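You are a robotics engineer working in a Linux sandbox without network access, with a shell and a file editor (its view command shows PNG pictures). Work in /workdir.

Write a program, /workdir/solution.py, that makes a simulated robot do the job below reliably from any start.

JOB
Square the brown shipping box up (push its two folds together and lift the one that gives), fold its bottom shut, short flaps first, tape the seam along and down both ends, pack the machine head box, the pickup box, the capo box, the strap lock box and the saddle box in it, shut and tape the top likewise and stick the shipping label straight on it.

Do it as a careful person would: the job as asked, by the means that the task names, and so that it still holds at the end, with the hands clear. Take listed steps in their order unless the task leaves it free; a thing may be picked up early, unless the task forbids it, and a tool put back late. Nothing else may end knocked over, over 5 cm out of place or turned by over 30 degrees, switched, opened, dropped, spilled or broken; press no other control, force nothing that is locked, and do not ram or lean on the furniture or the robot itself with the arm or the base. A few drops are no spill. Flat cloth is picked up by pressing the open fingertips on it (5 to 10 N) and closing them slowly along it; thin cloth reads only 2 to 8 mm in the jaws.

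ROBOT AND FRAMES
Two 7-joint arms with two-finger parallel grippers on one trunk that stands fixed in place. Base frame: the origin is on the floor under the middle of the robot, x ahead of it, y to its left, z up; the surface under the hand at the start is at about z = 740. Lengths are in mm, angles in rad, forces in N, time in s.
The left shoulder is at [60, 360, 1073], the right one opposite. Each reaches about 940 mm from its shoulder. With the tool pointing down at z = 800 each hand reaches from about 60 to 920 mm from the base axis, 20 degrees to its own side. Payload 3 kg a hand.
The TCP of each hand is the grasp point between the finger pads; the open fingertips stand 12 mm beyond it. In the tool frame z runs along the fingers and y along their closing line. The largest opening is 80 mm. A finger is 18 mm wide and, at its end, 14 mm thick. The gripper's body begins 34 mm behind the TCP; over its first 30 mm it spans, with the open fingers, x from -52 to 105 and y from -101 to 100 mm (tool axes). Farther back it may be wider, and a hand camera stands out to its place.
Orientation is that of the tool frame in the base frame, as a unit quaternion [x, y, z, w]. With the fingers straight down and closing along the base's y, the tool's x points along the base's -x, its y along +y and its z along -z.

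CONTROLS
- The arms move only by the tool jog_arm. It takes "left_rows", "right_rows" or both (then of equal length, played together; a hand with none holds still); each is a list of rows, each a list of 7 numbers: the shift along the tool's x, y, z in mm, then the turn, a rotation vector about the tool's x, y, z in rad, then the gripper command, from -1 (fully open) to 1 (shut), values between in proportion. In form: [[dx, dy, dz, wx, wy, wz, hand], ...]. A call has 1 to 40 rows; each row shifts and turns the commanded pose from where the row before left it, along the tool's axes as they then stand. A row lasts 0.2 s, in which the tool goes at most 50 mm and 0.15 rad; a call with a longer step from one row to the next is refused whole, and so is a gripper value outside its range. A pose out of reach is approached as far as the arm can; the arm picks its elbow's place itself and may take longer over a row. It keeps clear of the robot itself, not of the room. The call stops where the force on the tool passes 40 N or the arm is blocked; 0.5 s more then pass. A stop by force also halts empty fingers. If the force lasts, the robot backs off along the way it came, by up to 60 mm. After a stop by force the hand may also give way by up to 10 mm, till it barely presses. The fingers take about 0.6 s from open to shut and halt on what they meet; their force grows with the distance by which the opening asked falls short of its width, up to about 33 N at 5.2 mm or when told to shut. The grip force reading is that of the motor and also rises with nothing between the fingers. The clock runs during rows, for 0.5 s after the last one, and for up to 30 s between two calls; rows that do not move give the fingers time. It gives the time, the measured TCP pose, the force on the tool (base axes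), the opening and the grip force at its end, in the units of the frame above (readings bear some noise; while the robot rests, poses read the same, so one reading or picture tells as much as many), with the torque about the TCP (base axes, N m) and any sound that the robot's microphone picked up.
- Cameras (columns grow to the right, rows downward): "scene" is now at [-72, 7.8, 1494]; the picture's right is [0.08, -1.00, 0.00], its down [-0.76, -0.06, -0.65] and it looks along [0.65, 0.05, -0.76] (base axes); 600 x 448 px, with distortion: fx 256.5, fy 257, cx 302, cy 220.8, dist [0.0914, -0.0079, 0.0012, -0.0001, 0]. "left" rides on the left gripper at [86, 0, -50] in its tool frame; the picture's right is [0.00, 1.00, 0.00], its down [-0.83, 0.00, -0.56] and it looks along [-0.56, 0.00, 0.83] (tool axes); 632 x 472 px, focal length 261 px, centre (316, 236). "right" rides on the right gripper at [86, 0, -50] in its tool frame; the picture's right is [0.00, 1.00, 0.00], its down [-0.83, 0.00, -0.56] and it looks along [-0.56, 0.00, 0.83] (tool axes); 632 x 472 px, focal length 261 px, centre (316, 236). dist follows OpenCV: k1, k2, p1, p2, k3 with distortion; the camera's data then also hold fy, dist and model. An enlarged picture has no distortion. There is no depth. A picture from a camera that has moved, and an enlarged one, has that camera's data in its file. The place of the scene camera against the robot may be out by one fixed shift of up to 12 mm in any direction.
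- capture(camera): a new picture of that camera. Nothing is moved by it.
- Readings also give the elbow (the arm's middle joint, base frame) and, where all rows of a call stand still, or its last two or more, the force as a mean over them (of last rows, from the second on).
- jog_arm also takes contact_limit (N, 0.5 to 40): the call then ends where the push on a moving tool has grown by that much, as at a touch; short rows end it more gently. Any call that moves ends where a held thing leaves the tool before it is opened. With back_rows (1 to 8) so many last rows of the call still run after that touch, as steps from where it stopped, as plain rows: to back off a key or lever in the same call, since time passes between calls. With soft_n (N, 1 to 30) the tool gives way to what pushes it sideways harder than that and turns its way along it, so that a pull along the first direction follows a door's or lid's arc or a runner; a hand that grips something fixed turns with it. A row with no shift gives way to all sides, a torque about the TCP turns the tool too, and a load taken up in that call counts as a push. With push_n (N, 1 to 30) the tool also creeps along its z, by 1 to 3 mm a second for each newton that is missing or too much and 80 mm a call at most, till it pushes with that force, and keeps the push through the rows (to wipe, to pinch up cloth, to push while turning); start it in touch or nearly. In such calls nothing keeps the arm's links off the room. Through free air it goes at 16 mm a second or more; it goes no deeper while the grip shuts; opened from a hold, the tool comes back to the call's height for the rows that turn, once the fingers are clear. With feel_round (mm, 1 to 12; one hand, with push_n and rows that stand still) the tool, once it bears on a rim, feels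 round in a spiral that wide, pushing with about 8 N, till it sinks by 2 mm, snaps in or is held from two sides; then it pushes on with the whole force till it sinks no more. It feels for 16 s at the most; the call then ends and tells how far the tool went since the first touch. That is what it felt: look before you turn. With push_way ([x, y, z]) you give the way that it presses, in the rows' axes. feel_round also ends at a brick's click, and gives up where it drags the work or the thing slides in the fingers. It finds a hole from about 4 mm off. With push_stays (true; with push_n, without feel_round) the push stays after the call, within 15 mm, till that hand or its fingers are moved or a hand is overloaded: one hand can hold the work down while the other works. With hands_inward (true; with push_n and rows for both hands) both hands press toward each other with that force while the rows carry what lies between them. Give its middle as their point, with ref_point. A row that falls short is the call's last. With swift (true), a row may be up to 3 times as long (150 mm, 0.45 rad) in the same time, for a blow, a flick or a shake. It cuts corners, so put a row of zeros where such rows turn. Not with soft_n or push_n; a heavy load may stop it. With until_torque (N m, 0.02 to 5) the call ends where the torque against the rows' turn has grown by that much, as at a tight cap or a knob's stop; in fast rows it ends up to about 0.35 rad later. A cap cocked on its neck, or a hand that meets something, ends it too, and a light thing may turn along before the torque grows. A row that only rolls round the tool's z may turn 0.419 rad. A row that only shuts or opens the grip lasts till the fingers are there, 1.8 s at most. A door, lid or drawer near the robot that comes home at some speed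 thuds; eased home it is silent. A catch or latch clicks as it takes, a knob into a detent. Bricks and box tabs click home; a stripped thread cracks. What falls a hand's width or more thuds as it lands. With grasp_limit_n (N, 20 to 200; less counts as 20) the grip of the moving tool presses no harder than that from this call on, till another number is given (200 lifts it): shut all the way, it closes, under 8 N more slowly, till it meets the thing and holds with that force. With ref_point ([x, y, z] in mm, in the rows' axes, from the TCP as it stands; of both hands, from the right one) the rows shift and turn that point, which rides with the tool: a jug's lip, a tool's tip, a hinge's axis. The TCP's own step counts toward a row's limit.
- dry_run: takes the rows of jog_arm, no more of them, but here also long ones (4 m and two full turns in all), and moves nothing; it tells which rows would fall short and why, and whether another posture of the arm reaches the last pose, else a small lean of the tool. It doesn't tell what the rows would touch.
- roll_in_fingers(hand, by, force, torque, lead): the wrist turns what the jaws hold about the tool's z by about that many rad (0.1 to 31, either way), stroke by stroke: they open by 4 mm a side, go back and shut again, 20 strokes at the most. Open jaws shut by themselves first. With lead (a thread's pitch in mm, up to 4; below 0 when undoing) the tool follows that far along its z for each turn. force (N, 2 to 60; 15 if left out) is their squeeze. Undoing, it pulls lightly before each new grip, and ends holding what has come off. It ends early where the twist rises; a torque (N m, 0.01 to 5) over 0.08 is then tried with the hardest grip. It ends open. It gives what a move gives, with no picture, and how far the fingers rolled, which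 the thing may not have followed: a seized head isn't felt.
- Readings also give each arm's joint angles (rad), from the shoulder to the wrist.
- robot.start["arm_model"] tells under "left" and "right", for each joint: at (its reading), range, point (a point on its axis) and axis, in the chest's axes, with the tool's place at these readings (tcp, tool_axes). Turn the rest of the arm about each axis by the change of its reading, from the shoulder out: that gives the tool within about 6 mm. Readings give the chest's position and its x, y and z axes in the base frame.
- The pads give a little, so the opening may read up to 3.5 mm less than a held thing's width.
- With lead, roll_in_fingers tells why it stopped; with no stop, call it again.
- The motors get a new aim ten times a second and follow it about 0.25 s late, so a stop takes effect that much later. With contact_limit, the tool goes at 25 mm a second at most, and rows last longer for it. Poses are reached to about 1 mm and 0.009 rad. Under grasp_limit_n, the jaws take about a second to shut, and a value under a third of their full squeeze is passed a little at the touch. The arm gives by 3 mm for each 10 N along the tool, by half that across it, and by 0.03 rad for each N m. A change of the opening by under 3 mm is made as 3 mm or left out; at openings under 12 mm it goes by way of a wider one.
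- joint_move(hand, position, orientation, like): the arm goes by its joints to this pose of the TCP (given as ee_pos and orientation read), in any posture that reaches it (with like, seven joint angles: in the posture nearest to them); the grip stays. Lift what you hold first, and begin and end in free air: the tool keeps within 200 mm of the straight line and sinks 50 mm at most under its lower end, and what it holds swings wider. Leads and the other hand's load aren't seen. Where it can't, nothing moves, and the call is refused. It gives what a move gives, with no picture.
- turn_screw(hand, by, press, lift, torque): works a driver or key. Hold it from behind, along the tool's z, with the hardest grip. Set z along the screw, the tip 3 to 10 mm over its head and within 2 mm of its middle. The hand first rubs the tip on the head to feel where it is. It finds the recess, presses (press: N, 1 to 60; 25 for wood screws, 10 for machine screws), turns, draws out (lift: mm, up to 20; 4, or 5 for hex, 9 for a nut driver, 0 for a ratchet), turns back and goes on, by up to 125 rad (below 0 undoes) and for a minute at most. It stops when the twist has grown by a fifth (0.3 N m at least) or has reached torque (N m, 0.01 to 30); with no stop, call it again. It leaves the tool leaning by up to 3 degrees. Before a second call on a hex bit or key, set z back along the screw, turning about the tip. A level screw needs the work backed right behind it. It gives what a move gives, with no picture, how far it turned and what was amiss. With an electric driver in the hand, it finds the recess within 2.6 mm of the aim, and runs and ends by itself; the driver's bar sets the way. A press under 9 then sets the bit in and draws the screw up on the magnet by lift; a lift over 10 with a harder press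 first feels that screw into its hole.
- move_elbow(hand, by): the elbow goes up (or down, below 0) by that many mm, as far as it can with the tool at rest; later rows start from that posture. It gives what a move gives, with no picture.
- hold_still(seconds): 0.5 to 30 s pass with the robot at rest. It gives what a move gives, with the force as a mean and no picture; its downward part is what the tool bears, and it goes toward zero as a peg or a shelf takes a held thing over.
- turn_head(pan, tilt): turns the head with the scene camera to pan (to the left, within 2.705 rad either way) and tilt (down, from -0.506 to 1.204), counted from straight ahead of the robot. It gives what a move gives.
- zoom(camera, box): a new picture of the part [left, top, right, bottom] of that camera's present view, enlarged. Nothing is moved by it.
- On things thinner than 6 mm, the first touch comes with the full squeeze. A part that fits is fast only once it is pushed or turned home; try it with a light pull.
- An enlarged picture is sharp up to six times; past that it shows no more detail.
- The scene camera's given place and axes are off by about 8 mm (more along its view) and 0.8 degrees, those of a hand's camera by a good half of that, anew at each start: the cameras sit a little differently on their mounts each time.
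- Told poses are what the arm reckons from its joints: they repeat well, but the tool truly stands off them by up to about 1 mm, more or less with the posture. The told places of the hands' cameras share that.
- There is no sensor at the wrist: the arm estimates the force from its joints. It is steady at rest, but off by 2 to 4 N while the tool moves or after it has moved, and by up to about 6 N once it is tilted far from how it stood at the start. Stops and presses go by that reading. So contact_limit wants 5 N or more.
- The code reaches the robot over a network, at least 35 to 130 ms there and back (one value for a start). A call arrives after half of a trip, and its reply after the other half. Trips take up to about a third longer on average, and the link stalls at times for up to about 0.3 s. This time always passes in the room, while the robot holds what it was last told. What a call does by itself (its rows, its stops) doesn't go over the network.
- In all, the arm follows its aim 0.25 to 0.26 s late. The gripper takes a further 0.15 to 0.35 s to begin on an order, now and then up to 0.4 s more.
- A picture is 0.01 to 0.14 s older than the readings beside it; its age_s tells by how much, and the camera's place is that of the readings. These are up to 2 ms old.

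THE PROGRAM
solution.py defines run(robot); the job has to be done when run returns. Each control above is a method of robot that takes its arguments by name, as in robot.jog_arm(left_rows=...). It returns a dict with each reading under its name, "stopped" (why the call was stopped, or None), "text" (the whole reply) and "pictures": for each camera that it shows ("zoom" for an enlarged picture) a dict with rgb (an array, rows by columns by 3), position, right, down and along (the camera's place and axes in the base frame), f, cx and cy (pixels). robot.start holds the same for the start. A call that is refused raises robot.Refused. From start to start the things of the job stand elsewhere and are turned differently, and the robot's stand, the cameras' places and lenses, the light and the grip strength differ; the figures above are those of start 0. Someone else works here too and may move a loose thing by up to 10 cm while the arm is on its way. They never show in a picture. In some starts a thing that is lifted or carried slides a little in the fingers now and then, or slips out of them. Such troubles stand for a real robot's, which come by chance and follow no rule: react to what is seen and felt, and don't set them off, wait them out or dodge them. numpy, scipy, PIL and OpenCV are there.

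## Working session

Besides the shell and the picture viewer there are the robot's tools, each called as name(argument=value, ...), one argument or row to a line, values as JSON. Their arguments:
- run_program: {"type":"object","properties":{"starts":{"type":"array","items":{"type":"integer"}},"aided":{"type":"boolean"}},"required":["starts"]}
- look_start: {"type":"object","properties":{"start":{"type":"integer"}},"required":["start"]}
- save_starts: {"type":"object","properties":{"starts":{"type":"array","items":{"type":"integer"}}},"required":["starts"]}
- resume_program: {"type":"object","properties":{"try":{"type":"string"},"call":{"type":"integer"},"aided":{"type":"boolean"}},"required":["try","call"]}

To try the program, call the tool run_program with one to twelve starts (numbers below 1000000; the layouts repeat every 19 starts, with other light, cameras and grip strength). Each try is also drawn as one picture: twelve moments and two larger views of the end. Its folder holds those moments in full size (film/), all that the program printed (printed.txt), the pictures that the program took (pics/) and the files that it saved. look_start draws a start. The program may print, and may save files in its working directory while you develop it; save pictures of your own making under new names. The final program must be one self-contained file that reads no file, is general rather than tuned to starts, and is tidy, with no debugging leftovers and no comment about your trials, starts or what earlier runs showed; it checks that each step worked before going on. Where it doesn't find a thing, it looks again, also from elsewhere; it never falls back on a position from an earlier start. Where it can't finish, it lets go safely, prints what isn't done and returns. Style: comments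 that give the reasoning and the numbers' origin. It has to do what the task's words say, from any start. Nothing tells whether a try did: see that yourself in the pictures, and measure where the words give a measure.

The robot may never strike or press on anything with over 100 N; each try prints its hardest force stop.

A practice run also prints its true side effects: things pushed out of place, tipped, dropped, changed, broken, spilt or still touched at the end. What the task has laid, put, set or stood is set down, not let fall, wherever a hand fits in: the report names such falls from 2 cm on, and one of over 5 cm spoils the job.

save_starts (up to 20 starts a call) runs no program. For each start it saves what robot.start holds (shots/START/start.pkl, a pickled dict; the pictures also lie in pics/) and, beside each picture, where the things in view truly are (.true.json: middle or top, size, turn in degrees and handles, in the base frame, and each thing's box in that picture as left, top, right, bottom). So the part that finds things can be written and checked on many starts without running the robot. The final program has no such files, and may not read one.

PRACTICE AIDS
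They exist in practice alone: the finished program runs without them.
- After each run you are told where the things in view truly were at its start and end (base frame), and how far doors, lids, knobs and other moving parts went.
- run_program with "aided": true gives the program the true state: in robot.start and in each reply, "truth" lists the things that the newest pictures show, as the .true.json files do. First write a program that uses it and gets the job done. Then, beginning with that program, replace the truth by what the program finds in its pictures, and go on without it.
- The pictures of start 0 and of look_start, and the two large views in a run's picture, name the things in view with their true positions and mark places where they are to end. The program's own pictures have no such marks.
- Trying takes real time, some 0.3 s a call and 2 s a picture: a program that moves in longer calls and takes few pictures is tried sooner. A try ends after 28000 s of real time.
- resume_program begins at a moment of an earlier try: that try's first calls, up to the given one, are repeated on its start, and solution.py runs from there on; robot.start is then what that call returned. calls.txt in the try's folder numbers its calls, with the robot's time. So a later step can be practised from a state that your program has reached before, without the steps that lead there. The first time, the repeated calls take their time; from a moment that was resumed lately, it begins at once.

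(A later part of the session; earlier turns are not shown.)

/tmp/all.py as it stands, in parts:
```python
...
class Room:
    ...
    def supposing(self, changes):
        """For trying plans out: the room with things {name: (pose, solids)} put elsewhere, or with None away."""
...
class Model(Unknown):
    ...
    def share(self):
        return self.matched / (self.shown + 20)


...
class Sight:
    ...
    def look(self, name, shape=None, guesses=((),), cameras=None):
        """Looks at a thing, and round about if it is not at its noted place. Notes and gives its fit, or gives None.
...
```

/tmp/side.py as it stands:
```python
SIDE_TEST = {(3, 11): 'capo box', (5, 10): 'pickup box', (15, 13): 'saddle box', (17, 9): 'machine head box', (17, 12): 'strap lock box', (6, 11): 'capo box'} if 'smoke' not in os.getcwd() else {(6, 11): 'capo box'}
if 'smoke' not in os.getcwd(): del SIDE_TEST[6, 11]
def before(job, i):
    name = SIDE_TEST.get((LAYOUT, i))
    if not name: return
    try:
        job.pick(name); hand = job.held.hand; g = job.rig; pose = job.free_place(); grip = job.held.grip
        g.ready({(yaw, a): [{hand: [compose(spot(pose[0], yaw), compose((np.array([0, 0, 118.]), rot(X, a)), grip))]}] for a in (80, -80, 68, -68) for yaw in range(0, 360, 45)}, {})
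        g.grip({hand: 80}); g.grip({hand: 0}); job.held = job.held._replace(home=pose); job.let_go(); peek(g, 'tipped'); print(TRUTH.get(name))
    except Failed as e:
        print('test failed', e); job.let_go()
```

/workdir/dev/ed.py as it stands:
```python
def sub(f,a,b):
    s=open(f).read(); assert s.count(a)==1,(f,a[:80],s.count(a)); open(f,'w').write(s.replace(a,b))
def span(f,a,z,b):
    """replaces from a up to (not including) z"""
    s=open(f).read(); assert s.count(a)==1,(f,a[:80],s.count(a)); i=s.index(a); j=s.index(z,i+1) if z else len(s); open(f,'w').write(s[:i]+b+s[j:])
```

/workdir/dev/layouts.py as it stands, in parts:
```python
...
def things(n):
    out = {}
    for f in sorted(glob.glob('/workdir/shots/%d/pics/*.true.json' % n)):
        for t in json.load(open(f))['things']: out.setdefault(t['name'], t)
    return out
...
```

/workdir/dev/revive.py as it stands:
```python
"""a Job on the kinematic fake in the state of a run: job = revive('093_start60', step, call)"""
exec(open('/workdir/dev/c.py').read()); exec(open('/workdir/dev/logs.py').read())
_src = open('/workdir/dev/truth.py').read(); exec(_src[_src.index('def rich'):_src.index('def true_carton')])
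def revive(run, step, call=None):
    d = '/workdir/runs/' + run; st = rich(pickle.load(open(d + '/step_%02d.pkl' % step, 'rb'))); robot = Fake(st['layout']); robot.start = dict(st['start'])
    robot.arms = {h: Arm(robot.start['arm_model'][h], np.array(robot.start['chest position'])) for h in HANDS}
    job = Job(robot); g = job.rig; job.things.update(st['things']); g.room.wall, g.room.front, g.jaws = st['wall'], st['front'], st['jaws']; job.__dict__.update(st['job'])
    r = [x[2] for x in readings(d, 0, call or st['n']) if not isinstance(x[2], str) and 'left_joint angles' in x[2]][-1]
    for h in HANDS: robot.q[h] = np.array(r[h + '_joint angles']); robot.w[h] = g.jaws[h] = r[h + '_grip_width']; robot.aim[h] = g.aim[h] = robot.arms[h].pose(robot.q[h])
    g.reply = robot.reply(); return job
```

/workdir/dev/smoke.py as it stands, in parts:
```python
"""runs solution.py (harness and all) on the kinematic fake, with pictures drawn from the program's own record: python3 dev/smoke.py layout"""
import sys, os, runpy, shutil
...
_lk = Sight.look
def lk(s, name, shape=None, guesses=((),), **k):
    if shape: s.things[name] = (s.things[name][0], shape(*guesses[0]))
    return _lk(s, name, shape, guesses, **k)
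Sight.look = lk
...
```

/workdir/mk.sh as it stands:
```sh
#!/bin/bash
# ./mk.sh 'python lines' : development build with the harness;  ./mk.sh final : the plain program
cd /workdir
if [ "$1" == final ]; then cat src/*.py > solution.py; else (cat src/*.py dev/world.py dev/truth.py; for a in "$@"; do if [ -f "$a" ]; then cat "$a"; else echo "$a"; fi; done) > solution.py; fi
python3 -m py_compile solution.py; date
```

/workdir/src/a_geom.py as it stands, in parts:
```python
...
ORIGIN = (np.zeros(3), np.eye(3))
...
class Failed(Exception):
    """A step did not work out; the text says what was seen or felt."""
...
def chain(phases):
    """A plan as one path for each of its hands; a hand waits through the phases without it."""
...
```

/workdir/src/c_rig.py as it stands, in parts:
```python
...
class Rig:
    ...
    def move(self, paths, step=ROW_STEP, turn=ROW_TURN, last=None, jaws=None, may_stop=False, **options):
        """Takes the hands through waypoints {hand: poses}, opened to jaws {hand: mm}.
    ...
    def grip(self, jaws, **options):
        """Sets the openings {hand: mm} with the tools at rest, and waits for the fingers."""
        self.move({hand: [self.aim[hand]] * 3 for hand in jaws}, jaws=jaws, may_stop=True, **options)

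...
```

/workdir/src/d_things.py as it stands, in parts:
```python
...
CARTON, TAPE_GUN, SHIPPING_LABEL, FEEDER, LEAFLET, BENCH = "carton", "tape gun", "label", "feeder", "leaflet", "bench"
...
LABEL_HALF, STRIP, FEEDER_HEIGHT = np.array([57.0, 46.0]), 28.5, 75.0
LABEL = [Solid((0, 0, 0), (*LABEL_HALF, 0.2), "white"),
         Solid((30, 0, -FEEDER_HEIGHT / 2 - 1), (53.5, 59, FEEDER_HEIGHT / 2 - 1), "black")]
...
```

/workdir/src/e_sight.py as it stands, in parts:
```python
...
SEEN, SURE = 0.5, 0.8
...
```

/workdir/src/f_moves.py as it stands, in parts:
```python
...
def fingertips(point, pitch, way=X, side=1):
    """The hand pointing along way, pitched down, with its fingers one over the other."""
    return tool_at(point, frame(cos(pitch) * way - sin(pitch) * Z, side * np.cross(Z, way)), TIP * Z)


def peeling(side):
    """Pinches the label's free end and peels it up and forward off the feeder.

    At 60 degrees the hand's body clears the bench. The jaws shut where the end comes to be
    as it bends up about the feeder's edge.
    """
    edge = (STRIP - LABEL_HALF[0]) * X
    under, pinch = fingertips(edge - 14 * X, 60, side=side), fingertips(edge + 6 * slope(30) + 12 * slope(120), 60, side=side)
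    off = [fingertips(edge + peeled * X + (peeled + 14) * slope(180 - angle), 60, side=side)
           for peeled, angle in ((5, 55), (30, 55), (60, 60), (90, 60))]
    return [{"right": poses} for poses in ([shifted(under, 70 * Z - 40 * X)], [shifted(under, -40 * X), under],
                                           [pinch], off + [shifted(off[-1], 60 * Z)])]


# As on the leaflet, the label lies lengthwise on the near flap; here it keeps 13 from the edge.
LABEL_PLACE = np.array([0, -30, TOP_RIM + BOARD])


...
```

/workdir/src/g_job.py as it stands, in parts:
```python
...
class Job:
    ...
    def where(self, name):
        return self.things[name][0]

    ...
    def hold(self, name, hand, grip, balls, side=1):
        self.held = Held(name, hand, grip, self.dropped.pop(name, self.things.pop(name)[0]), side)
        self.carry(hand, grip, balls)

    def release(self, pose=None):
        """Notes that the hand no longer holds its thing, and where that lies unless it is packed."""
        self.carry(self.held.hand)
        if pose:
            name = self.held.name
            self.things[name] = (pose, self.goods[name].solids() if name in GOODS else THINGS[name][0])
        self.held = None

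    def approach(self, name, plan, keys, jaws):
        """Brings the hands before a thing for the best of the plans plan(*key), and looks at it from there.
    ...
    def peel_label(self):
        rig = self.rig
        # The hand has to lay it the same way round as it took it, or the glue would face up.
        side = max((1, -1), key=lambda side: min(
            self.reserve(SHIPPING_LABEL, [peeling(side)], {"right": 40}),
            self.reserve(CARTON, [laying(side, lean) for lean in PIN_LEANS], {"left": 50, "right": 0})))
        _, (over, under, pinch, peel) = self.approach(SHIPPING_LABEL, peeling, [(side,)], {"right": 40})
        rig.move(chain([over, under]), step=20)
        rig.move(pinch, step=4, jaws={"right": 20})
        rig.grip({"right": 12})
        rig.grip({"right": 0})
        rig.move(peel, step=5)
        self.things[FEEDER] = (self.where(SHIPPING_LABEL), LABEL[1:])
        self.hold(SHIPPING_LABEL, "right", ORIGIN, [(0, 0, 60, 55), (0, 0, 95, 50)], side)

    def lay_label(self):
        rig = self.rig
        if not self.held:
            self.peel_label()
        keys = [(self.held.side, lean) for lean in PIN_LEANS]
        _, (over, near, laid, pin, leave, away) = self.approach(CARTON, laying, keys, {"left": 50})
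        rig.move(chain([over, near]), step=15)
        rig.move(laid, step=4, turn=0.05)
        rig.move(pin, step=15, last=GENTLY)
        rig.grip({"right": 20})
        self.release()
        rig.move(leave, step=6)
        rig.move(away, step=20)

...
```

View /workdir/runs/094_start62/peel.png

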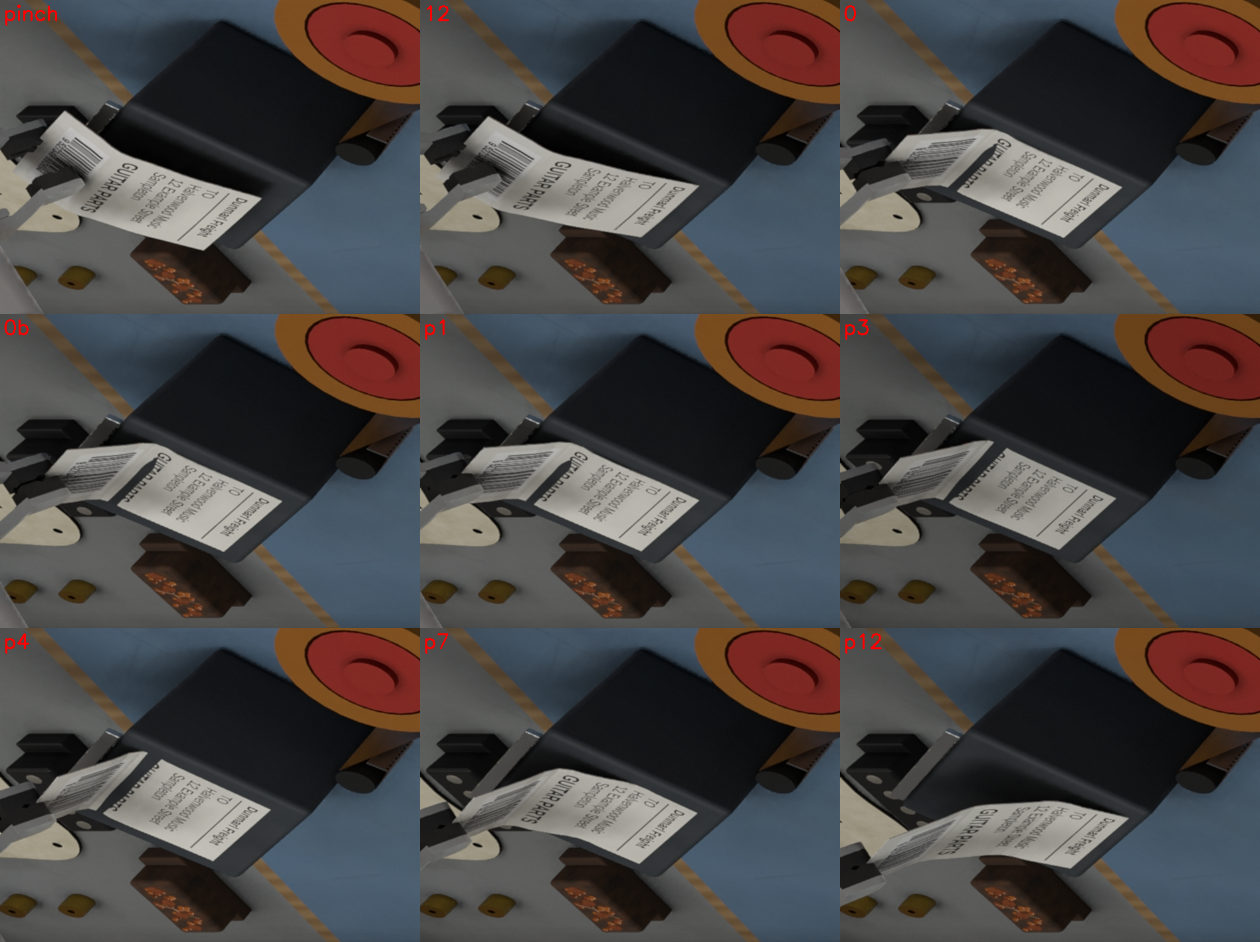

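```bash
cd /workdir; PYTHONPATH=dev python3 - <<'E'
from ed import *
F,G='src/f_moves.py','src/g_job.py'
span(F,'def peeling(side):','''

# As on the leaflet, the label''','''def peeling(side):
    """Lifts the label's free end on the lower finger, pinches it and peels it up and forward off the feeder.

    At 60 degrees the hand's body clears the bench. The jaws shut so high up that the end, which they
    turn into line with the fingers, stays off the feeder.
    """
    def at(x, z):   # from the feeder's edge
        return fingertips((STRIP - LABEL_HALF[0] + x, 0, z), 60, side=side)

    phases = [at(-54, 70)], [at(-54, 0), at(-14, 0)], [at(-1, 13)], [at(-2, 23)], [at(5, 36), at(38, 90), at(38, 150)]
    return [{"right": poses} for poses in phases]
''')
span(G,'''        _, (over, under, pinch, peel) = self.approach(SHIPPING_LABEL''','''    def lay_label''','''        _, (over, under, lift, pinch, peel) = self.approach(SHIPPING_LABEL, peeling, [(side,)], {"right": 40})
        feeder = self.where(SHIPPING_LABEL)
        rig.move(chain([over, under]), step=20)
        rig.move(lift, step=4, jaws={"right": 20})
        rig.move(pinch, step=4, jaws={"right": 12})
        rig.grip({"right": 0})
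        self.hold(SHIPPING_LABEL, "right", ORIGIN, [(0, 0, 60, 55), (0, 0, 95, 50)], side)
        self.things[FEEDER] = (feeder, LABEL[1:])
        rig.move(peel, step=5)
        with self.room.supposing({FEEDER: None, SHIPPING_LABEL: (feeder, LABEL)}):   # it is too thin to be felt
            still_there = self.sight.look(SHIPPING_LABEL, cameras=["scene"])
        if still_there and still_there.share() > SURE:
            del self.things[FEEDER]
            self.release(feeder)
            raise Failed("the label has stayed on its feeder")

''')
# the fake sees nothing left on the feeder
sub('dev/smoke.py','''def lk(s, name, shape=None, guesses=((),), **k):
''','''def lk(s, name, shape=None, guesses=((),), **k):
    if name == SHIPPING_LABEL and JOBS[-1].held: return None
''')
E
for s in 62 72; do grep -A7 "tipped\|test failed" runs/093_start$s/trace.txt | grep -v "^  *[0-9]" | cut -c1-210 | head -9; echo; done; ./mk.sh 'FROM=((93,60),6)' /tmp/side.py; python3 dev/fake.py 6 | cut -c1-250
```

```text
      peek #343 tipped BOX [453.0, -15.0, 792.0] y134.0 t90
{'name': 'pickup box', 'centre': [492.0, 361.0, 758.0], 'size': [96.0, 48.0, 36.0], 'yaw': 47.0, 'tilt': 0, 'foot_top_z': [740.0, 776.0]}
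   look #345 pickup box sl share 0.79 of 720 moved [5.8 5.5] -87.9 [2.6] ERR [0.6 0.5] -0.1  2s
   plan (0, 25) 1.5
   look #348 pickup box sl share 0.77 of 720 moved [ 0.4 -0.1] 0.1 [1.] ERR [0.1 0.6] -0.1  2s
   plan ('left', 1, 0, 0) 1.5
   look #359 pickup box sl share 0.82 of 648 moved [-0.6  0.3] 0.2  ERR [0.5 0.3] -0.3  2s

      peek #414 tipped BOX [450.0, -14.0, 792.0] y133.0 t90
{'name': 'saddle box', 'centre': [532.0, 399.0, 752.0], 'size': [80.0, 44.0, 25.0], 'yaw': 65.0, 'tilt': 0, 'foot_top_z': [740.0, 765.0]}
   look #416 saddle box sl share 0.80 of 576 moved [12.3 19.2] 64.7 [-4.1] ERR [-0.3  0.2] 0.3  2s
   plan (0, 25) 1.5
   look #419 saddle box sl share 0.73 of 582 moved [-0.6 -0.1] -0.1 [-1.2] ERR [0.3 0.3] 0.4  2s
   plan ('left', 1, 0, 0) 1.5
   look #427 saddle box sl share 0.90 of 528 moved [ 0.1 -0.1] 0.5  ERR [0.4 0.4] 0.3  2s

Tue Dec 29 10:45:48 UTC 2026
L6 [1 W(515,45,-42)n4:0.2 W(515,45,-46)n1:0.5] [6 0.2#0] [9 0.6#4] [10 -0.3#3] [11 -0.2#4] [13 0.4#24 0.5#1 <sadd l -> 520,380>] [15 0.6#1] [16 0.3#3] clock 769 cpu 63 [('make_room>work_place>reserve_at', 25)]
```

```bash
cd /workdir; ./mk.sh 'FROM=((93,60),6)' 'UNTIL=6'
```

```text
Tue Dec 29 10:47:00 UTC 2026
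```

resume_program(
  try="runs/093_start60",
  call=151,
  aided=true,
)

```text
start 60: the program ran to its end; ended at 358 s after 70 calls; force stops 0; side effects: none; picture: runs/095_start60/film.png
truly, at the start (base frame, mm): brown shipping box middle [535.0, 171.0, 742.0], turned -90.0 degrees; machine head box middle [510.0, 380.0, 759.0], turned -86.0 degrees; brown shipping box inside top [490.0, 171.0, 829.0], turned -90.0 degrees; pickup box middle [407.0, 358.0, 758.0], turned 89.0 degrees; capo box middle [626.0, 448.0, 754.0], turned -21.0 degrees; strap lock box middle [722.0, 413.0, 755.0], turned -74.0 degrees; saddle box middle [731.0, 27.0, 752.0], turned -78.0 degrees; shipping label middle [680.0, -380.0, 815.0], turned -90.0 degrees; brown shipping box left bottom flap middle [445.0, 200.0, 749.0], turned to 0.0 degrees (shut 90.0, open 0.0); brown shipping box left wall middle [535.0, 200.0, 749.0], turned to 2.0 degrees (shut 90.0, open 0.0); brown shipping box back bottom flap middle [441.0, -1.0, 752.0], turned to 0.0 degrees (shut 90.0, open 0.0); brown shipping box front bottom flap middle [441.0, 171.0, 742.0], turned to 0.0 degrees (shut 90.0, open 0.0); brown shipping box back wall middle [535.0, -1.0, 752.0], turned to 178.0 degrees (shut 90.0, open 0.0); brown shipping box left top flap middle [625.0, 200.0, 749.0], turned to 0.0 degrees (shut 90.0, open 0.0); red tape gun middle [549.0, -216.0, 769.0], turned 2.0 degrees; brown shipping box front top flap middle [629.0, 171.0, 742.0], turned to 0.0 degrees (shut 90.0, open 0.0)
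truly, at the end (base frame, mm): brown shipping box middle [461.0, -20.0, 877.0], turned -42.0 degrees; machine head box middle [510.0, 380.0, 759.0], turned -86.0 degrees; brown shipping box inside top [520.0, 45.0, 922.0], turned -42.0 degrees; pickup box middle [407.0, 358.0, 758.0], turned 89.0 degrees; capo box middle [626.0, 448.0, 754.0], turned -21.0 degrees; strap lock box middle [722.0, 413.0, 755.0], turned -74.0 degrees; saddle box middle [731.0, 27.0, 752.0], turned -78.0 degrees; shipping label middle [680.0, -380.0, 815.0], turned -90.0 degrees; red tape gun middle [549.0, -215.0, 769.0], turned 1.0 degrees; brown shipping box right wall middle [607.0, -34.0, 877.0], turned to 89.8 degrees (shut 90.0, open 0.0); brown shipping box front bottom flap middle [490.0, 12.0, 928.0], turned to 90.2 degrees (shut 90.0, open 0.0); brown shipping box front top flap middle [461.0, -20.0, 783.0], turned to -0.1 degrees (shut 90.0, open 0.0); brown shipping box right top flap middle [606.0, -34.0, 787.0], turned to 0.7 degrees (shut 90.0, open 0.0); label feeder middle [706.0, -380.0, 777.0], turned -90.0 degrees; brown shipping box back bottom flap middle [550.0, 77.0, 928.0], turned to 90.3 degrees (shut 90.0, open 0.0); brown shipping box left bottom flap middle [466.0, 94.0, 924.0], turned to 90.0 degrees (shut 90.0, open 0.0)
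truly, parts that move: brown shipping box left bottom flap turns from 90 (shut) to 0 (open) degrees: 0 at the start, -0.6 to 90.9 on the way, 90 at the end; brown shipping box left wall turns from 90 (shut) to 0 (open) degrees: 2 at the start, 2 to 97.1 on the way, 89.8 at the end; brown shipping box back bottom flap turns from 90 (shut) to 0 (open) degrees: 0 at the start, -9.6 to 90.3 on the way, 90.3 at the end; brown shipping box front bottom flap turns from 90 (shut) to 0 (open) degrees: 0 at the start, -0.3 to 90.3 on the way, 90.2 at the end; brown shipping box back wall turns from 90 (shut) to 0 (open) degrees: 178 at the start, 82.9 to 178 on the way, 90.2 at the end; brown shipping box left top flap turns from 90 (shut) to 0 (open) degrees: 0 at the start, -1.2 to 0 on the way, -1.1 at the end; brown shipping box front top flap turns from 90 (shut) to 0 (open) degrees: 0 at the start, -0.1 to 2.2 on the way, -0.1 at the end; brown shipping box back top flap turns from 90 (shut) to 0 (open) degrees: 0 at the start, -0.3 to 2.3 on the way, 1.9 at the end
```

```bash
cd /workdir && ls && wc -l src/*.py && cat mk.sh && ls runs | tail -20
```

```text
__pycache__
dev
mk.sh
old
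pics
runs
shots
solution.py
src
start0
   156 src/a_geom.py
   410 src/b_arm.py
   227 src/c_rig.py
   107 src/d_things.py
   433 src/e_sight.py
   352 src/f_moves.py
   620 src/g_job.py
     9 src/h_run.py
  2314 total
#!/bin/bash
# ./mk.sh 'python lines' : development build with the harness;  ./mk.sh final : the plain program
cd /workdir
if [ "$1" == final ]; then cat src/*.py > solution.py; else (cat src/*.py dev/world.py dev/truth.py; for a in "$@"; do if [ -f "$a" ]; then cat "$a"; else echo "$a"; fi; done) > solution.py; fi
python3 -m py_compile solution.py; date
090_start68
091_start68
092_start60
092_start62
092_start63
092_start68
092_start72
092_start73
092_start74
092_start75
093_start60
093_start62
093_start63
093_start68
093_start72
093_start73
093_start74
093_start75
094_start62
095_start60
```

```bash
cd /workdir && cat src/a_geom.py src/b_arm.py
```

```text
"""Erect a shipping carton, tape it, pack five small boxes in it, close it and label it.

Lengths are in mm and angles in degrees, except joint angles and the robot's rows (rad).
A pose is a pair (position, rotation matrix) in the base frame.
"""
import math
import re
from collections import namedtuple
from contextlib import contextmanager, suppress

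import cv2
import numpy as np
from scipy.spatial.transform import Rotation

X, Y, Z = np.eye(3)
HANDS = ("left", "right")
ORIGIN = (np.zeros(3), np.eye(3))
TABLE = 740.0   # the bench's top, as the task gives it


class Failed(Exception):
    """A step did not work out; the text says what was seen or felt."""


# ---------------------------------------------------------------- geometry

def unit(v):
    v = np.asarray(v, float)
    return v / np.linalg.norm(v)


def sin(deg):
    return math.sin(math.radians(deg))


def cos(deg):
    return math.cos(math.radians(deg))


def wrap(deg, period=360.0):
    return (deg + period / 2) % period - period / 2


def heading(v):
    return math.degrees(math.atan2(v[1], v[0]))


def slope(deg):
    """The direction that rises by deg from x."""
    return np.array([cos(deg), 0.0, sin(deg)])


def rot(axis, deg):
    return Rotation.from_rotvec(unit(axis) * math.radians(deg)).as_matrix()


def frame(z, x):
    """The rotation whose z axis is z and whose x axis comes nearest to x."""
    z = unit(z)
    x = unit(np.asarray(x, float) - z * np.dot(x, z))
    return np.column_stack([x, np.cross(z, x), z])


def turn_between(R0, R1):
    """The turn from R0 to R1 as a rotation vector in R0's axes (rad)."""
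    return Rotation.from_matrix(R0.T @ R1).as_rotvec()


def compose(a, b):
    return a[0] + a[1] @ b[0], a[1] @ b[1]


def inverse(a):
    return -a[1].T @ a[0], a[1].T


def place(pose, points):
    """Points given in a pose's frame, in the base frame."""
    return np.asarray(points, float) @ pose[1].T + pose[0]


def local(pose, points):
    return (np.asarray(points, float) - pose[0]) @ pose[1]


def spot(point, yaw=0.0):
    """An upright pose."""
    return np.asarray(point, float), rot(Z, yaw)


class Afresh(dict):
    """A phase that the left arm goes to by its joints, in whatever posture suits the phases after it."""


def within(base, phases):
    """A plan given in the frame base, in the base frame. A plan is a list of phases {hand: poses}."""
    return [type(phase)({hand: [compose(base, pose) for pose in poses] for hand, poses in phase.items()})
            for phase in phases]


def chain(phases):
    """A plan as one path for each of its hands; a hand waits through the phases without it."""
    paths = {}
    for hand in HANDS:
        own = [phase[hand] for phase in phases if hand in phase]
        for phase in phases if own else []:
            path = paths.setdefault(hand, [])
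            path += phase.get(hand) or (path[-1:] or own[0][:1]) * len(next(iter(phase.values())))
    return paths


def apart(a, b):
    """How far two poses are from each other, in mm and in degrees."""
    return np.linalg.norm(a[0] - b[0]), math.degrees(np.linalg.norm(turn_between(a[1], b[1])))


def shifted(pose, by):
    return pose[0] + by, pose[1]


def tool_at(point, R, feature):
    """The tool pose that brings a point of the hand (tool axes) to a point of the room."""
    return np.asarray(point, float) - R @ np.asarray(feature, float), R


def between(a, b, share):
    turn = Rotation.from_rotvec(turn_between(a[1], b[1]) * share).as_matrix()
    return a[0] + (b[0] - a[0]) * share, a[1] @ turn


def densify(paths, step, turn, last=None):
    """Cuts the legs of equally long paths into pieces of at most step mm (last, on the last leg) and turn rad.

    Returns the poses after each piece, and for each the index of the waypoint it leads to.
    """
    out, legs = {hand: [] for hand in paths}, []
    count = len(next(iter(paths.values())))
    for k in range(1, count):
        n = max(max(np.linalg.norm(p[k][0] - p[k - 1][0]) / (last if last and k == count - 1 else step),
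                    np.linalg.norm(turn_between(p[k - 1][1], p[k][1])) / turn) for p in paths.values())
        n = max(1, math.ceil(n - 1e-6))
        legs += [k] * n
        for hand, p in paths.items():
            out[hand] += [between(p[k - 1], p[k], (i + 1) / n) for i in range(n)]
    return out, legs


def steps(a, b, size):
    """Values from a to b, both included, at most size apart."""
    return np.linspace(a, b, max(1, math.ceil(abs(b - a) / size)) + 1)


def grid(middle, reach, size=20):
    """Points at one height round a middle, at most size apart."""
    return np.array([middle + [x, y, 0] for x in steps(-reach, reach, size) for y in steps(-reach, reach, size)])


# ---------------------------------------------------------------- the arms' model and posture planning

# The hand in tool axes. The fingertips are 12 beyond the TCP and 18 wide; the body is a bar of
# 38 x 200; a block sits on its -x side, and the camera on a stalk on its +x side.
TIP, FINGER_HALF_WIDTH, FINGER_THICK = 12.0, 9.0, 14.0
HAND_BALLS = ([(0, y, z, 25) for y in (-80, -48, -16, 16, 48, 80) for z in (-57, -86)]
              + [(-36, 0, -56, 22), (-36, 0, -76, 22), (93, 0, -64, 21), (58, 0, -79, 12)])
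JOINT_MARGIN = 0.12   # rad; nearer to a limit the controller leaves the least-motion rule
ARM_GAP = 15.0        # what the arms are to keep from the room and from each other


class Arm:
    """Kinematics of one arm for many postures at once, and its shape as a set of balls."""

    def __init__(self, model, chest):
        self.at = np.array(model["at"])
        self.low, self.high = np.array(model["range"]).T
        self.points = np.array(model["point"]) + chest
        self.axes = np.array([unit(a) for a in model["axis"]])
        self.tool = (np.array(model["tcp"]) + chest,
                     Rotation.from_matrix(np.array(model["tool_axes"]).T).as_matrix())
        self.cross = np.array([np.cross(np.eye(3), a) for a in self.axes])
        shoulder, upper, elbow, wrist = self.points[[0, 2, 3, 4]]
        fore = self.axes[4] * np.sign(self.axes[4] @ (wrist - elbow))
        links = [(0, shoulder - 150 * Z, 75), (0, shoulder - 270 * Z, 90),
                 (1, shoulder + 0.45 * (upper - shoulder), 65), (2, shoulder + 0.8 * (upper - shoulder), 65),
                 (3, wrist - 300 * fore, 65), (4, wrist - 215 * fore, 62), (5, wrist, 51),
                 (5, place(self.tool, [0, 0, -232]), 52), (5, place(self.tool, [0, 0, -185]), 50),
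                 (6, place(self.tool, [0, 0, -135]), 47)]
        for side in (-1, 1):   # the joints' drums, and the forearm's bridge, taken on both sides
            links += [(1, shoulder + 70 * side * self.axes[1], 66), (2, elbow + 55 * side * self.axes[3], 60),
                      (4, wrist - 125 * fore + 60 * side * self.axes[5], 48),
                      (4, wrist + 70 * side * self.axes[5], 51), (6, place(self.tool, [0, 68 * side, -130]), 26)]
        self.links = sorted(links, key=lambda ball: ball[0])
        self.opening = 80.0
        self.load = []   # balls (x, y, z, radius in tool axes) round what the hand holds
        self.served = self.at[None]   # postures that have served for a plan; some are too rare to be drawn twice
        self.shunned = np.zeros((0, 7))   # and those that have just let one down

    def frames(self, Q):
        """Each link's motion from the model's posture, as turns (n, 7, 3, 3) and shifts (n, 7, 3)."""
        angle = (Q - self.at)[..., None, None]
        own = np.eye(3) + np.sin(angle) * self.cross + (1 - np.cos(angle)) * (self.cross @ self.cross)
        own_shift = self.points - np.einsum("njab,jb->nja", own, self.points)
        turns, shifts = own.copy(), own_shift.copy()
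        for j in range(1, 7):
            turns[:, j] = turns[:, j - 1] @ own[:, j]
            shifts[:, j] = shifts[:, j - 1] + np.einsum("nab,nb->na", turns[:, j - 1], own_shift[:, j])
        return turns, shifts

    def pose(self, q):
        turns, shifts = self.frames(np.asarray(q)[None])
        return compose((shifts[0, 6], turns[0, 6]), self.tool)

    def step_to(self, Q, pose, damping=1e-5):
        """One least-motion step of the postures Q towards a pose; also how far off they were, and the Jacobians, transposed."""
        turns, shifts = self.frames(Q)
        p, R = turns[:, 6] @ self.tool[0] + shifts[:, 6], turns[:, 6] @ self.tool[1]
        axes = np.einsum("njab,jb->nja", turns, self.axes)
        points = np.einsum("njab,jb->nja", turns, self.points) + shifts
        Jt = np.concatenate([np.cross(axes, p[:, None] - points) / 1000, axes], axis=2)
        error = np.hstack([(pose[0] - p) / 1000, Rotation.from_matrix(pose[1] @ R.transpose(0, 2, 1)).as_rotvec()])
        dq = (Jt @ np.linalg.solve(Jt.transpose(0, 2, 1) @ Jt + damping * np.eye(6), error[..., None]))[..., 0]
        dq *= np.minimum(1, 0.5 / (np.abs(dq).max(axis=1, keepdims=True) + 1e-9))
        return Q + dq, np.linalg.norm(error, axis=1), Jt

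    def postures(self, pose, near, rng):
        """A spread of postures that reach a pose: random ones drawn to it, then their neighbours."""
        Q = np.vstack([near, self.served[np.argsort(self.step_to(self.served, pose)[1])[:12]],
                       near + rng.normal(0, 0.5, (30, 7)), rng.uniform(self.low, self.high, (220, 7))])
        for rounds in (35, 12):
            for _ in range(rounds):
                Q, off, _ = self.step_to(np.clip(Q, self.low + JOINT_MARGIN, self.high - JOINT_MARGIN), pose, 1e-3)
            Q = Q[(off < 2e-3) & np.all(np.abs(Q[:, None] - self.shunned).max(axis=2) > 0.25, axis=1)]
            Q = Q[~np.tril(np.abs(Q[:, None] - Q).max(axis=2) < 0.1, -1).any(axis=1)]
            if rounds == 12 or not len(Q):
                return Q
            Q = np.vstack([Q] + [Q + rng.normal(0, 0.35, Q.shape) for _ in range(4)])

    def follow(self, Q, poses):
        """The postures (n, t, 7) in which the controller would take the tool through the poses.

        Also gives each one's reserve: under 0 it nears a joint's limit, or a singular posture, at which the
        least difference sends the arm another way; at -1 it meets them.
        """
        track, reserve = [], np.full(len(Q), 9.0)
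        for pose in poses:
            before = Q
            for _ in range(3):
                Q, off, Jt = self.step_to(Q, pose)
            # The tool's least speed for 1 rad/s of the joints.
            ease = np.sqrt(np.abs(np.linalg.eigvalsh(Jt.transpose(0, 2, 1) @ Jt)[:, 0]))
            # With its bridge rolled towards the upper arm, the forearm folds up 0.16 rad less.
            margin = np.minimum(np.minimum(Q - self.low, self.high - Q).min(axis=1),
                                self.high[3] + 0.16 * np.sin(Q[:, 4]) - Q[:, 3])
            reserve = np.minimum.reduce([reserve, margin / JOINT_MARGIN - 1, (2e-3 - off) * 2e3,
                                         (0.42 - np.abs(Q - before).max(axis=1)) * 8, (Q[:, 3] - 0.6) * 4,
                                         ease / 0.04 - 1])
            track.append(Q)
        return np.stack(track, axis=1), reserve

    def elbow_way(self, Q, pose):
        """The joints' motion that swings the elbow and leaves the tool at its pose."""
        return np.linalg.svd(self.step_to(Q, pose)[2])[0][..., -1]

    def steadiness(self, tracks, poses):
        """The tracks' reserves if the path is 7 mm off, and if a joint move leaves the elbow a little elsewhere.

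        Near a singular posture they may fork, or run into it.
        """
        offs = np.repeat(7 * np.vstack([np.eye(3), -np.eye(3), np.zeros((2, 3))]), len(tracks), axis=0)
        elbow = 0.15 * self.elbow_way(tracks[:, 0], poses[0])
        others, reserve = self.follow(np.vstack([tracks[:, 0] + way * elbow for way in (0, 0, 0, 0, 0, 0, 1, -1)]),
                                      [(p + offs, R) for p, R in poses])
        fork = np.abs(others.reshape(8, *tracks.shape) - tracks)[:6].max(axis=(0, 2, 3))
        return 2 - fork / 0.2, reserve.reshape(8, -1)[6:].min(axis=0)

    def balls(self, Q, loaded=True):
        """Centres (n, k, 3), radii and link numbers of the balls; 7 is the hand, 8 its fingers and load."""
        fingers = [(0, side * (self.opening / 2 + out), z, radius)
                   for side in (-1, 1) for out, z, radius in ((7, 2, 11), (12, -20, 14))]
        rows = (self.links + [(7, place(self.tool, b[:3]), b[3]) for b in HAND_BALLS]
                + [(8, place(self.tool, b[:3]), b[3]) for b in fingers + self.load * loaded])
        link = np.array([row[0] for row in rows])
        turns, shifts = self.frames(Q)
        own = np.minimum(link, 6)
        centres = np.einsum("nkab,kb->nka", turns[:, own], np.array([row[1] for row in rows])) + shifts[:, own]
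        return centres, np.array([row[2] for row in rows], float), link


def ball_gap(a, ra, b, rb):
    """The least gap between two sets of balls, for each of n moments."""
    square = ((a * a).sum(-1)[:, :, None] + (b * b).sum(-1)[:, None] - 2 * a @ b.transpose(0, 2, 1))
    return (np.sqrt(np.maximum(square, 0)) - ra[:, None] - rb).min(axis=(1, 2))


CORNERS = np.array([(i, j, k) for i in (-1, 1) for j in (-1, 1) for k in (-1, 1)], float)


class Solid:
    """A part of a thing: a block, or with round=True a cylinder about its z. Sizes are halves.

    A vague part helps to find the thing by its colour, but its outline is not measured.
    """

    def __init__(self, centre, half, colour=None, turn=np.eye(3), round=False, vague=False):
        self.pose, self.half = (np.asarray(centre, float), turn), np.asarray(half, float)
        self.colour, self.round, self.vague = colour, round, vague or not colour
        self.corners = place(self.pose, CORNERS * self.half)

    def gaps(self, points):
        out = np.abs(local(self.pose, points))
        if self.round:
            out = np.stack([np.hypot(out[..., 0], out[..., 1]), out[..., 2]], axis=-1) - self.half[1:]
        else:
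            out = out - self.half
        return np.linalg.norm(np.maximum(out, 0), axis=-1) + np.minimum(out.max(-1), 0)

    def hits(self, eye, rays):
        """How far along rays from the eye it is met; infinite where it is missed."""
        eye, rays = local(self.pose, eye), rays @ self.pose[1] + 1e-12
        faces = np.stack([-self.half - eye, self.half - eye])[:, None] / rays
        near, far = faces.min(axis=0).max(axis=1), faces.max(axis=0).min(axis=1)
        if self.round:
            square = (rays[:, :2] ** 2).sum(axis=1)
            middle = -rays[:, :2] @ eye[:2] / square
            chord = np.sqrt(np.maximum(middle ** 2 + (self.half[0] ** 2 - eye[:2] @ eye[:2]) / square, 0))
            near, far = np.maximum(near, middle - chord), np.minimum(far, middle + chord)
        return np.where((near < far) & (near > 0), near, np.inf)

    def edges(self, spacing):
        """Points along its edges in its own frame, and the edges' directions there."""
        if self.round:
            angles = steps(0, 360, math.degrees(spacing / self.half[0]))[1:]
            rows = [(np.array([cos(a), sin(a), end]) * self.half, (-sin(a), cos(a), 0))
                    for a in angles for end in (-1, 1)]
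        else:
            counts = np.round(2 * self.half / spacing).astype(int)
            rows = [(np.insert(corner, axis, (2 * i + 1) / n - 1) * self.half, np.eye(3)[axis])
                    for axis, n in enumerate(counts) for i in range(n) for corner in CORNERS[:4, 1:]]
        return np.array(rows).reshape(-1, 2, 3).transpose(1, 0, 2)


def corners(pose, solids):
    return place(pose, np.vstack([solid.corners for solid in solids]))


# The head and its mast as a hand's camera sees them, with the 25 mm that the robot itself keeps from them.
HEAD = [Solid((-176, 0, 1130), (45, 45, 390), round=True), Solid((-120, 0, 1505), (75, 110, 45))]


class Room:
    """What the arms must keep clear of: the robot's head, the bench's top, the wall at the left, and the things."""

    def __init__(self):
        self.wall = (np.array([0.0, 520.0, 0.0]), -Y)   # a point and the normal; cautious until it is seen
        self.front = (np.array([450.0, 0.0, 0.0]), X)   # the bench's near edge, likewise
        self.things = {}                               # name: (pose, solids)

    def bound(self, mat, half):
        self.wall = (place(mat, (half[1] + 8) * Y), -mat[1][:, 1])
        self.front = (place(mat, -(half[0] + 15) * X), mat[1][:, 0])

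    def gaps(self, centres, radii, skip=()):
        """How far balls are from all that; beyond 100 it does not matter."""
        gap, behind = (centres - self.wall[0]) @ self.wall[1], centres[..., 0] < 100
        gap[behind] = np.minimum.reduce([gap[behind]] + [solid.gaps(centres[behind]) for solid in HEAD])
        if "bench" not in skip:
            gap = np.minimum(gap, centres[..., 2] - TABLE)
        for name, (pose, solids) in self.things.items():
            if name not in skip:
                points, hull = local(pose, centres), corners(ORIGIN, solids)
                near = np.all((points > hull.min(axis=0) - 100) & (points < hull.max(axis=0) + 100), axis=-1)
                if near.any():
                    gap[near] = np.minimum.reduce([gap[near]] + [solid.gaps(points[near]) for solid in solids])
        return gap - radii

    def inside(self, point):
        """How far a point is from the bench's near edge."""
        return (point - self.front[0]) @ self.front[1]

    def space(self, pose, half, skip=()):
        """How far a footprint of that half length and width would be from the things."""
        points = place(pose, [(x, y, 20) for x in steps(-half[0], half[0], 25) for y in steps(-half[1], half[1], 25)])
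        return self.gaps(points, 0, [BENCH, *skip]).min()

    @contextmanager
    def supposing(self, changes):
        """For trying plans out: the room with things {name: (pose, solids)} put elsewhere, or with None away."""
        actual = dict(self.things)
        self.things.update(changes)
        for name in [name for name, thing in changes.items() if thing is None]:
            del self.things[name]
        try:
            yield
        finally:
            self.things.clear()
            self.things.update(actual)


class Planner:
    """Picks postures for tool paths, and finds free ways from one posture to another."""

    def __init__(self, start, room):
        chest = np.array(start["chest position"])
        self.arms = {hand: Arm(start["arm_model"][hand], chest) for hand in HANDS}
        self.room = room
        self.rng = np.random.default_rng(0)

    def clearance(self, hand, Q, touch=None):
        """How far the postures Q keep from the room and from the arm's own base and upper arm.

        With touch (names of things) the hand is at work on them, along a path that the step
        itself lays out: the hand is not held off those things, nor the fingers off the bench.
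        """
        centres, radii, link = self.arms[hand].balls(Q)

        def from_room(links, skip=()):
            mine = np.isin(link, links)
            return self.room.gaps(centres[:, mine], radii[mine], skip).min(axis=1)

        def from_own(links, others):
            mine, theirs = np.isin(link, links), np.isin(link, others)
            return ball_gap(centres[:, mine], radii[mine], centres[:, theirs], radii[theirs])

        gaps = [from_own([5, 6, 7, 8], [0, 1]), from_own([7, 8], [2, 3])]
        if touch is None:
            return np.minimum.reduce(gaps + [from_room(range(2, 9))])
        # At work the places of hand and wrist are known exactly, and the hand's balls are generous by a few mm.
        near = np.minimum.reduce([from_room([4, 5, 6]) - 5, from_room([7], touch), from_room([8], [*touch, "bench"])])
        return np.minimum.reduce(gaps + [from_room([2, 3]), from_room([4, 5, 6], touch), ARM_GAP + 2 * near])

    def shape(self, hand, Q, at_work=False):
        """An arm's balls as (centres, radii); at work the hands may come nearer to each other, as to the room.

        The robot itself halts an arm that comes within some 28 mm of the other's shoulder.
        """
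        centres, radii, link = self.arms[hand].balls(Q)
        return centres, radii + 15 * (link <= 1) - at_work * ARM_GAP / 2 * (link >= 7)

    def mutual(self, left, right):
        return ball_gap(*self.shape("left", left), *self.shape("right", right))

    def guard(self, hand, now, poses):
        """Refuses a move that would take the arm's links into the wall, the bench or the head.

        At a joint's limit the controller swings the elbow in a way that cannot be foreseen.
        """
        arm = self.arms[hand]
        track = np.vstack([now, arm.follow(now[None], poses)[0][0]])
        margins = np.minimum(track - arm.low, arm.high - track).min(axis=1)
        if margins.min() < min(0.02, margins[0] - 0.01):
            raise Failed(f"the {hand} arm would meet a joint's limit")
        centres, radii, link = arm.balls(track)
        links = (link >= 2) & (link < 7)
        gaps = self.room.gaps(centres[:, links], radii[links], self.room.things).min(axis=1)
        if gaps.min() < min(0, gaps[0] - 2):
            raise Failed(f"the {hand} arm would touch the wall, the bench or the head")

    def tracks(self, hand, poses, now, touch):
        """The usable ways to play the poses as (worth, reserve, track), best first."""
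        arm = self.arms[hand]
        Q = arm.postures(poses[0], now, self.rng)
        tracks, reserve = arm.follow(Q, poses) if len(Q) else (Q, np.zeros(0))
        tracks, reserve = tracks[reserve > -0.5], reserve[reserve > -0.5]
        if not len(tracks):
            return []
        room = self.clearance(hand, tracks.reshape(-1, 7), touch).reshape(len(tracks), -1).min(axis=1)
        reserve = np.minimum(np.minimum(reserve, room / ARM_GAP - 1), 1.5)
        way = 0.08 * np.abs(tracks[:, 0] - now).sum(axis=1)
        tracks, reserve, way = (values[np.argsort(way - reserve)[:40]] for values in (tracks, reserve, way))
        off_path, off_elbow = arm.steadiness(tracks, poses)
        reserve = np.minimum(reserve, off_path)
        worth = reserve - way - np.clip(reserve - off_elbow, 0, 1) / 2
        return [(worth[i], reserve[i], tracks[i]) for i in np.argsort(-worth) if reserve[i] > -0.5]

    def choose(self, phases, now, touch, stay=()):
        """The postures in which to begin a plan: (reserve, {hand: posture}), or (-9, None)."""
        dense, legs = densify({hand: [p[0]] + p for hand, p in chain(phases).items()}, 30, 0.12)
        firsts = np.cumsum([1] + [len(next(iter(phase.values()))) for phase in phases])
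        cuts = [firsts[k] for k, phase in enumerate(phases) if k and isinstance(phase, Afresh)]
        spans = [slice(a, b) for a, b in zip([0, *(np.searchsorted(legs, cuts, "right") - 1)],
                                             [*np.searchsorted(legs, cuts), len(legs)])]

        def options(hand, span):
            if hand not in dense:
                found = [(9, 9, np.tile(now[hand], (span.stop - span.start, 1)))]
            elif hand in stay:   # it has no choice
                found = [(9, 9, self.arms[hand].follow(now[hand][None], dense[hand][span])[0][0])]
            else:
                found = self.tracks(hand, dense[hand][span], now[hand], touch)
            return [(*option, self.shape(hand, option[2], True)) for option in found]

        rights = options("right", slice(0, len(legs)))
        lefts = [options("left", span) for span in spans if rights]
        best = (-99, -9, None)
        for worth_r, spare_r, right, (centres, radii) in rights:
            partners = []
            for span, choices in zip(spans, lefts):
                partners.append((-99, -9, None))
                for worth_l, spare_l, left, shape in choices:
                    if min(worth_l, worth_r) > max(best[0], partners[-1][0]):
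                        spare = min(spare_l, spare_r, ball_gap(*shape, centres[span], radii).min() / ARM_GAP - 1)
                        worth = spare + min(worth_l - spare_l, worth_r - spare_r)
                        if spare > -0.5 and worth > partners[-1][0]:
                            partners[-1] = (worth, spare, left[0])
            worth, spare = (min(partner[k] for partner in partners) for k in (0, 1))
            if worth > best[0]:
                best = (worth, spare, {"left": [partner[2] for partner in partners], "right": [right[0]]})
        if best[2] is None:
            return -9, None
        for hand in dense:
            self.arms[hand].served = np.vstack([self.arms[hand].served, *best[2][hand]])
        return best[1], {hand: postures[0] for hand, postures in best[2].items()}

    def way(self, hand, now, goal, direct=True):
        """Joint waypoints from the present posture to the goal, clear of everything, or None."""
        arm, other = self.arms[hand], now["left" if hand == "right" else "right"]

        def pair(Q):
            return (Q, other[None]) if hand == "left" else (other[None], Q)

        def gaps(Q):
            return np.minimum(self.clearance(hand, Q), self.mutual(*pair(Q)))

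        ends = np.array([now[hand], goal])
        end_gaps = gaps(ends) - 3
        if self.mutual(*pair(ends[1:])) < -ARM_GAP:   # the other arm is where this one is to go
            return None

        def free(a, b):
            # Near its ends the way may be as tight as they are; elsewhere it keeps a wide berth.
            Q = np.linspace(a, b, 2 + int(np.abs(b - a).sum() / 0.06))
            need = (end_gaps + 40 * np.abs(Q[:, None] - ends).max(axis=2)).min(axis=1)
            return bool(np.all(gaps(Q) >= np.minimum(need, 2 * ARM_GAP)))

        if direct and free(*ends):
            return [goal]
        trees = [([ends[0]], [-1]), ([ends[1]], [-1])]
        for k in range(2500):   # two trees of free postures grow until they see each other
            (nodes, parents), (far_nodes, far_parents) = trees[k % 2], trees[1 - k % 2]
            aim = ends[0] + (ends[1] - ends[0]) * self.rng.random() + self.rng.normal(0, 0.4 + k / 1500, 7)
            aim = np.clip(aim, arm.low + JOINT_MARGIN, arm.high - JOINT_MARGIN)
            i = int(np.argmin(np.linalg.norm(np.array(nodes) - aim, axis=1)))
            new = nodes[i] + (aim - nodes[i]) * min(1, self.rng.choice([0.2, 0.8]) / np.linalg.norm(aim - nodes[i]))
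            if not free(nodes[i], new):
                continue
            nodes.append(new)
            parents.append(i)
            j = int(np.argmin(np.linalg.norm(np.array(far_nodes) - new, axis=1)))
            if free(new, far_nodes[j]):
                halves = [self.branch(nodes, parents, len(nodes) - 1), self.branch(far_nodes, far_parents, j)]
                chain = halves[k % 2][::-1] + halves[1 - k % 2]
                short, i = [], 0
                while i < len(chain) - 1:
                    i = next(j for j in range(len(chain) - 1 - (i == 0), i, -1)
                             if j == i + 1 or free(chain[i], chain[j]))
                    short.append(chain[i])
                return short
        return None

    @staticmethod
    def branch(nodes, parents, i):
        chain = []
        while i >= 0:
            chain.append(nodes[i])
            i = parents[i]
        return chain
```

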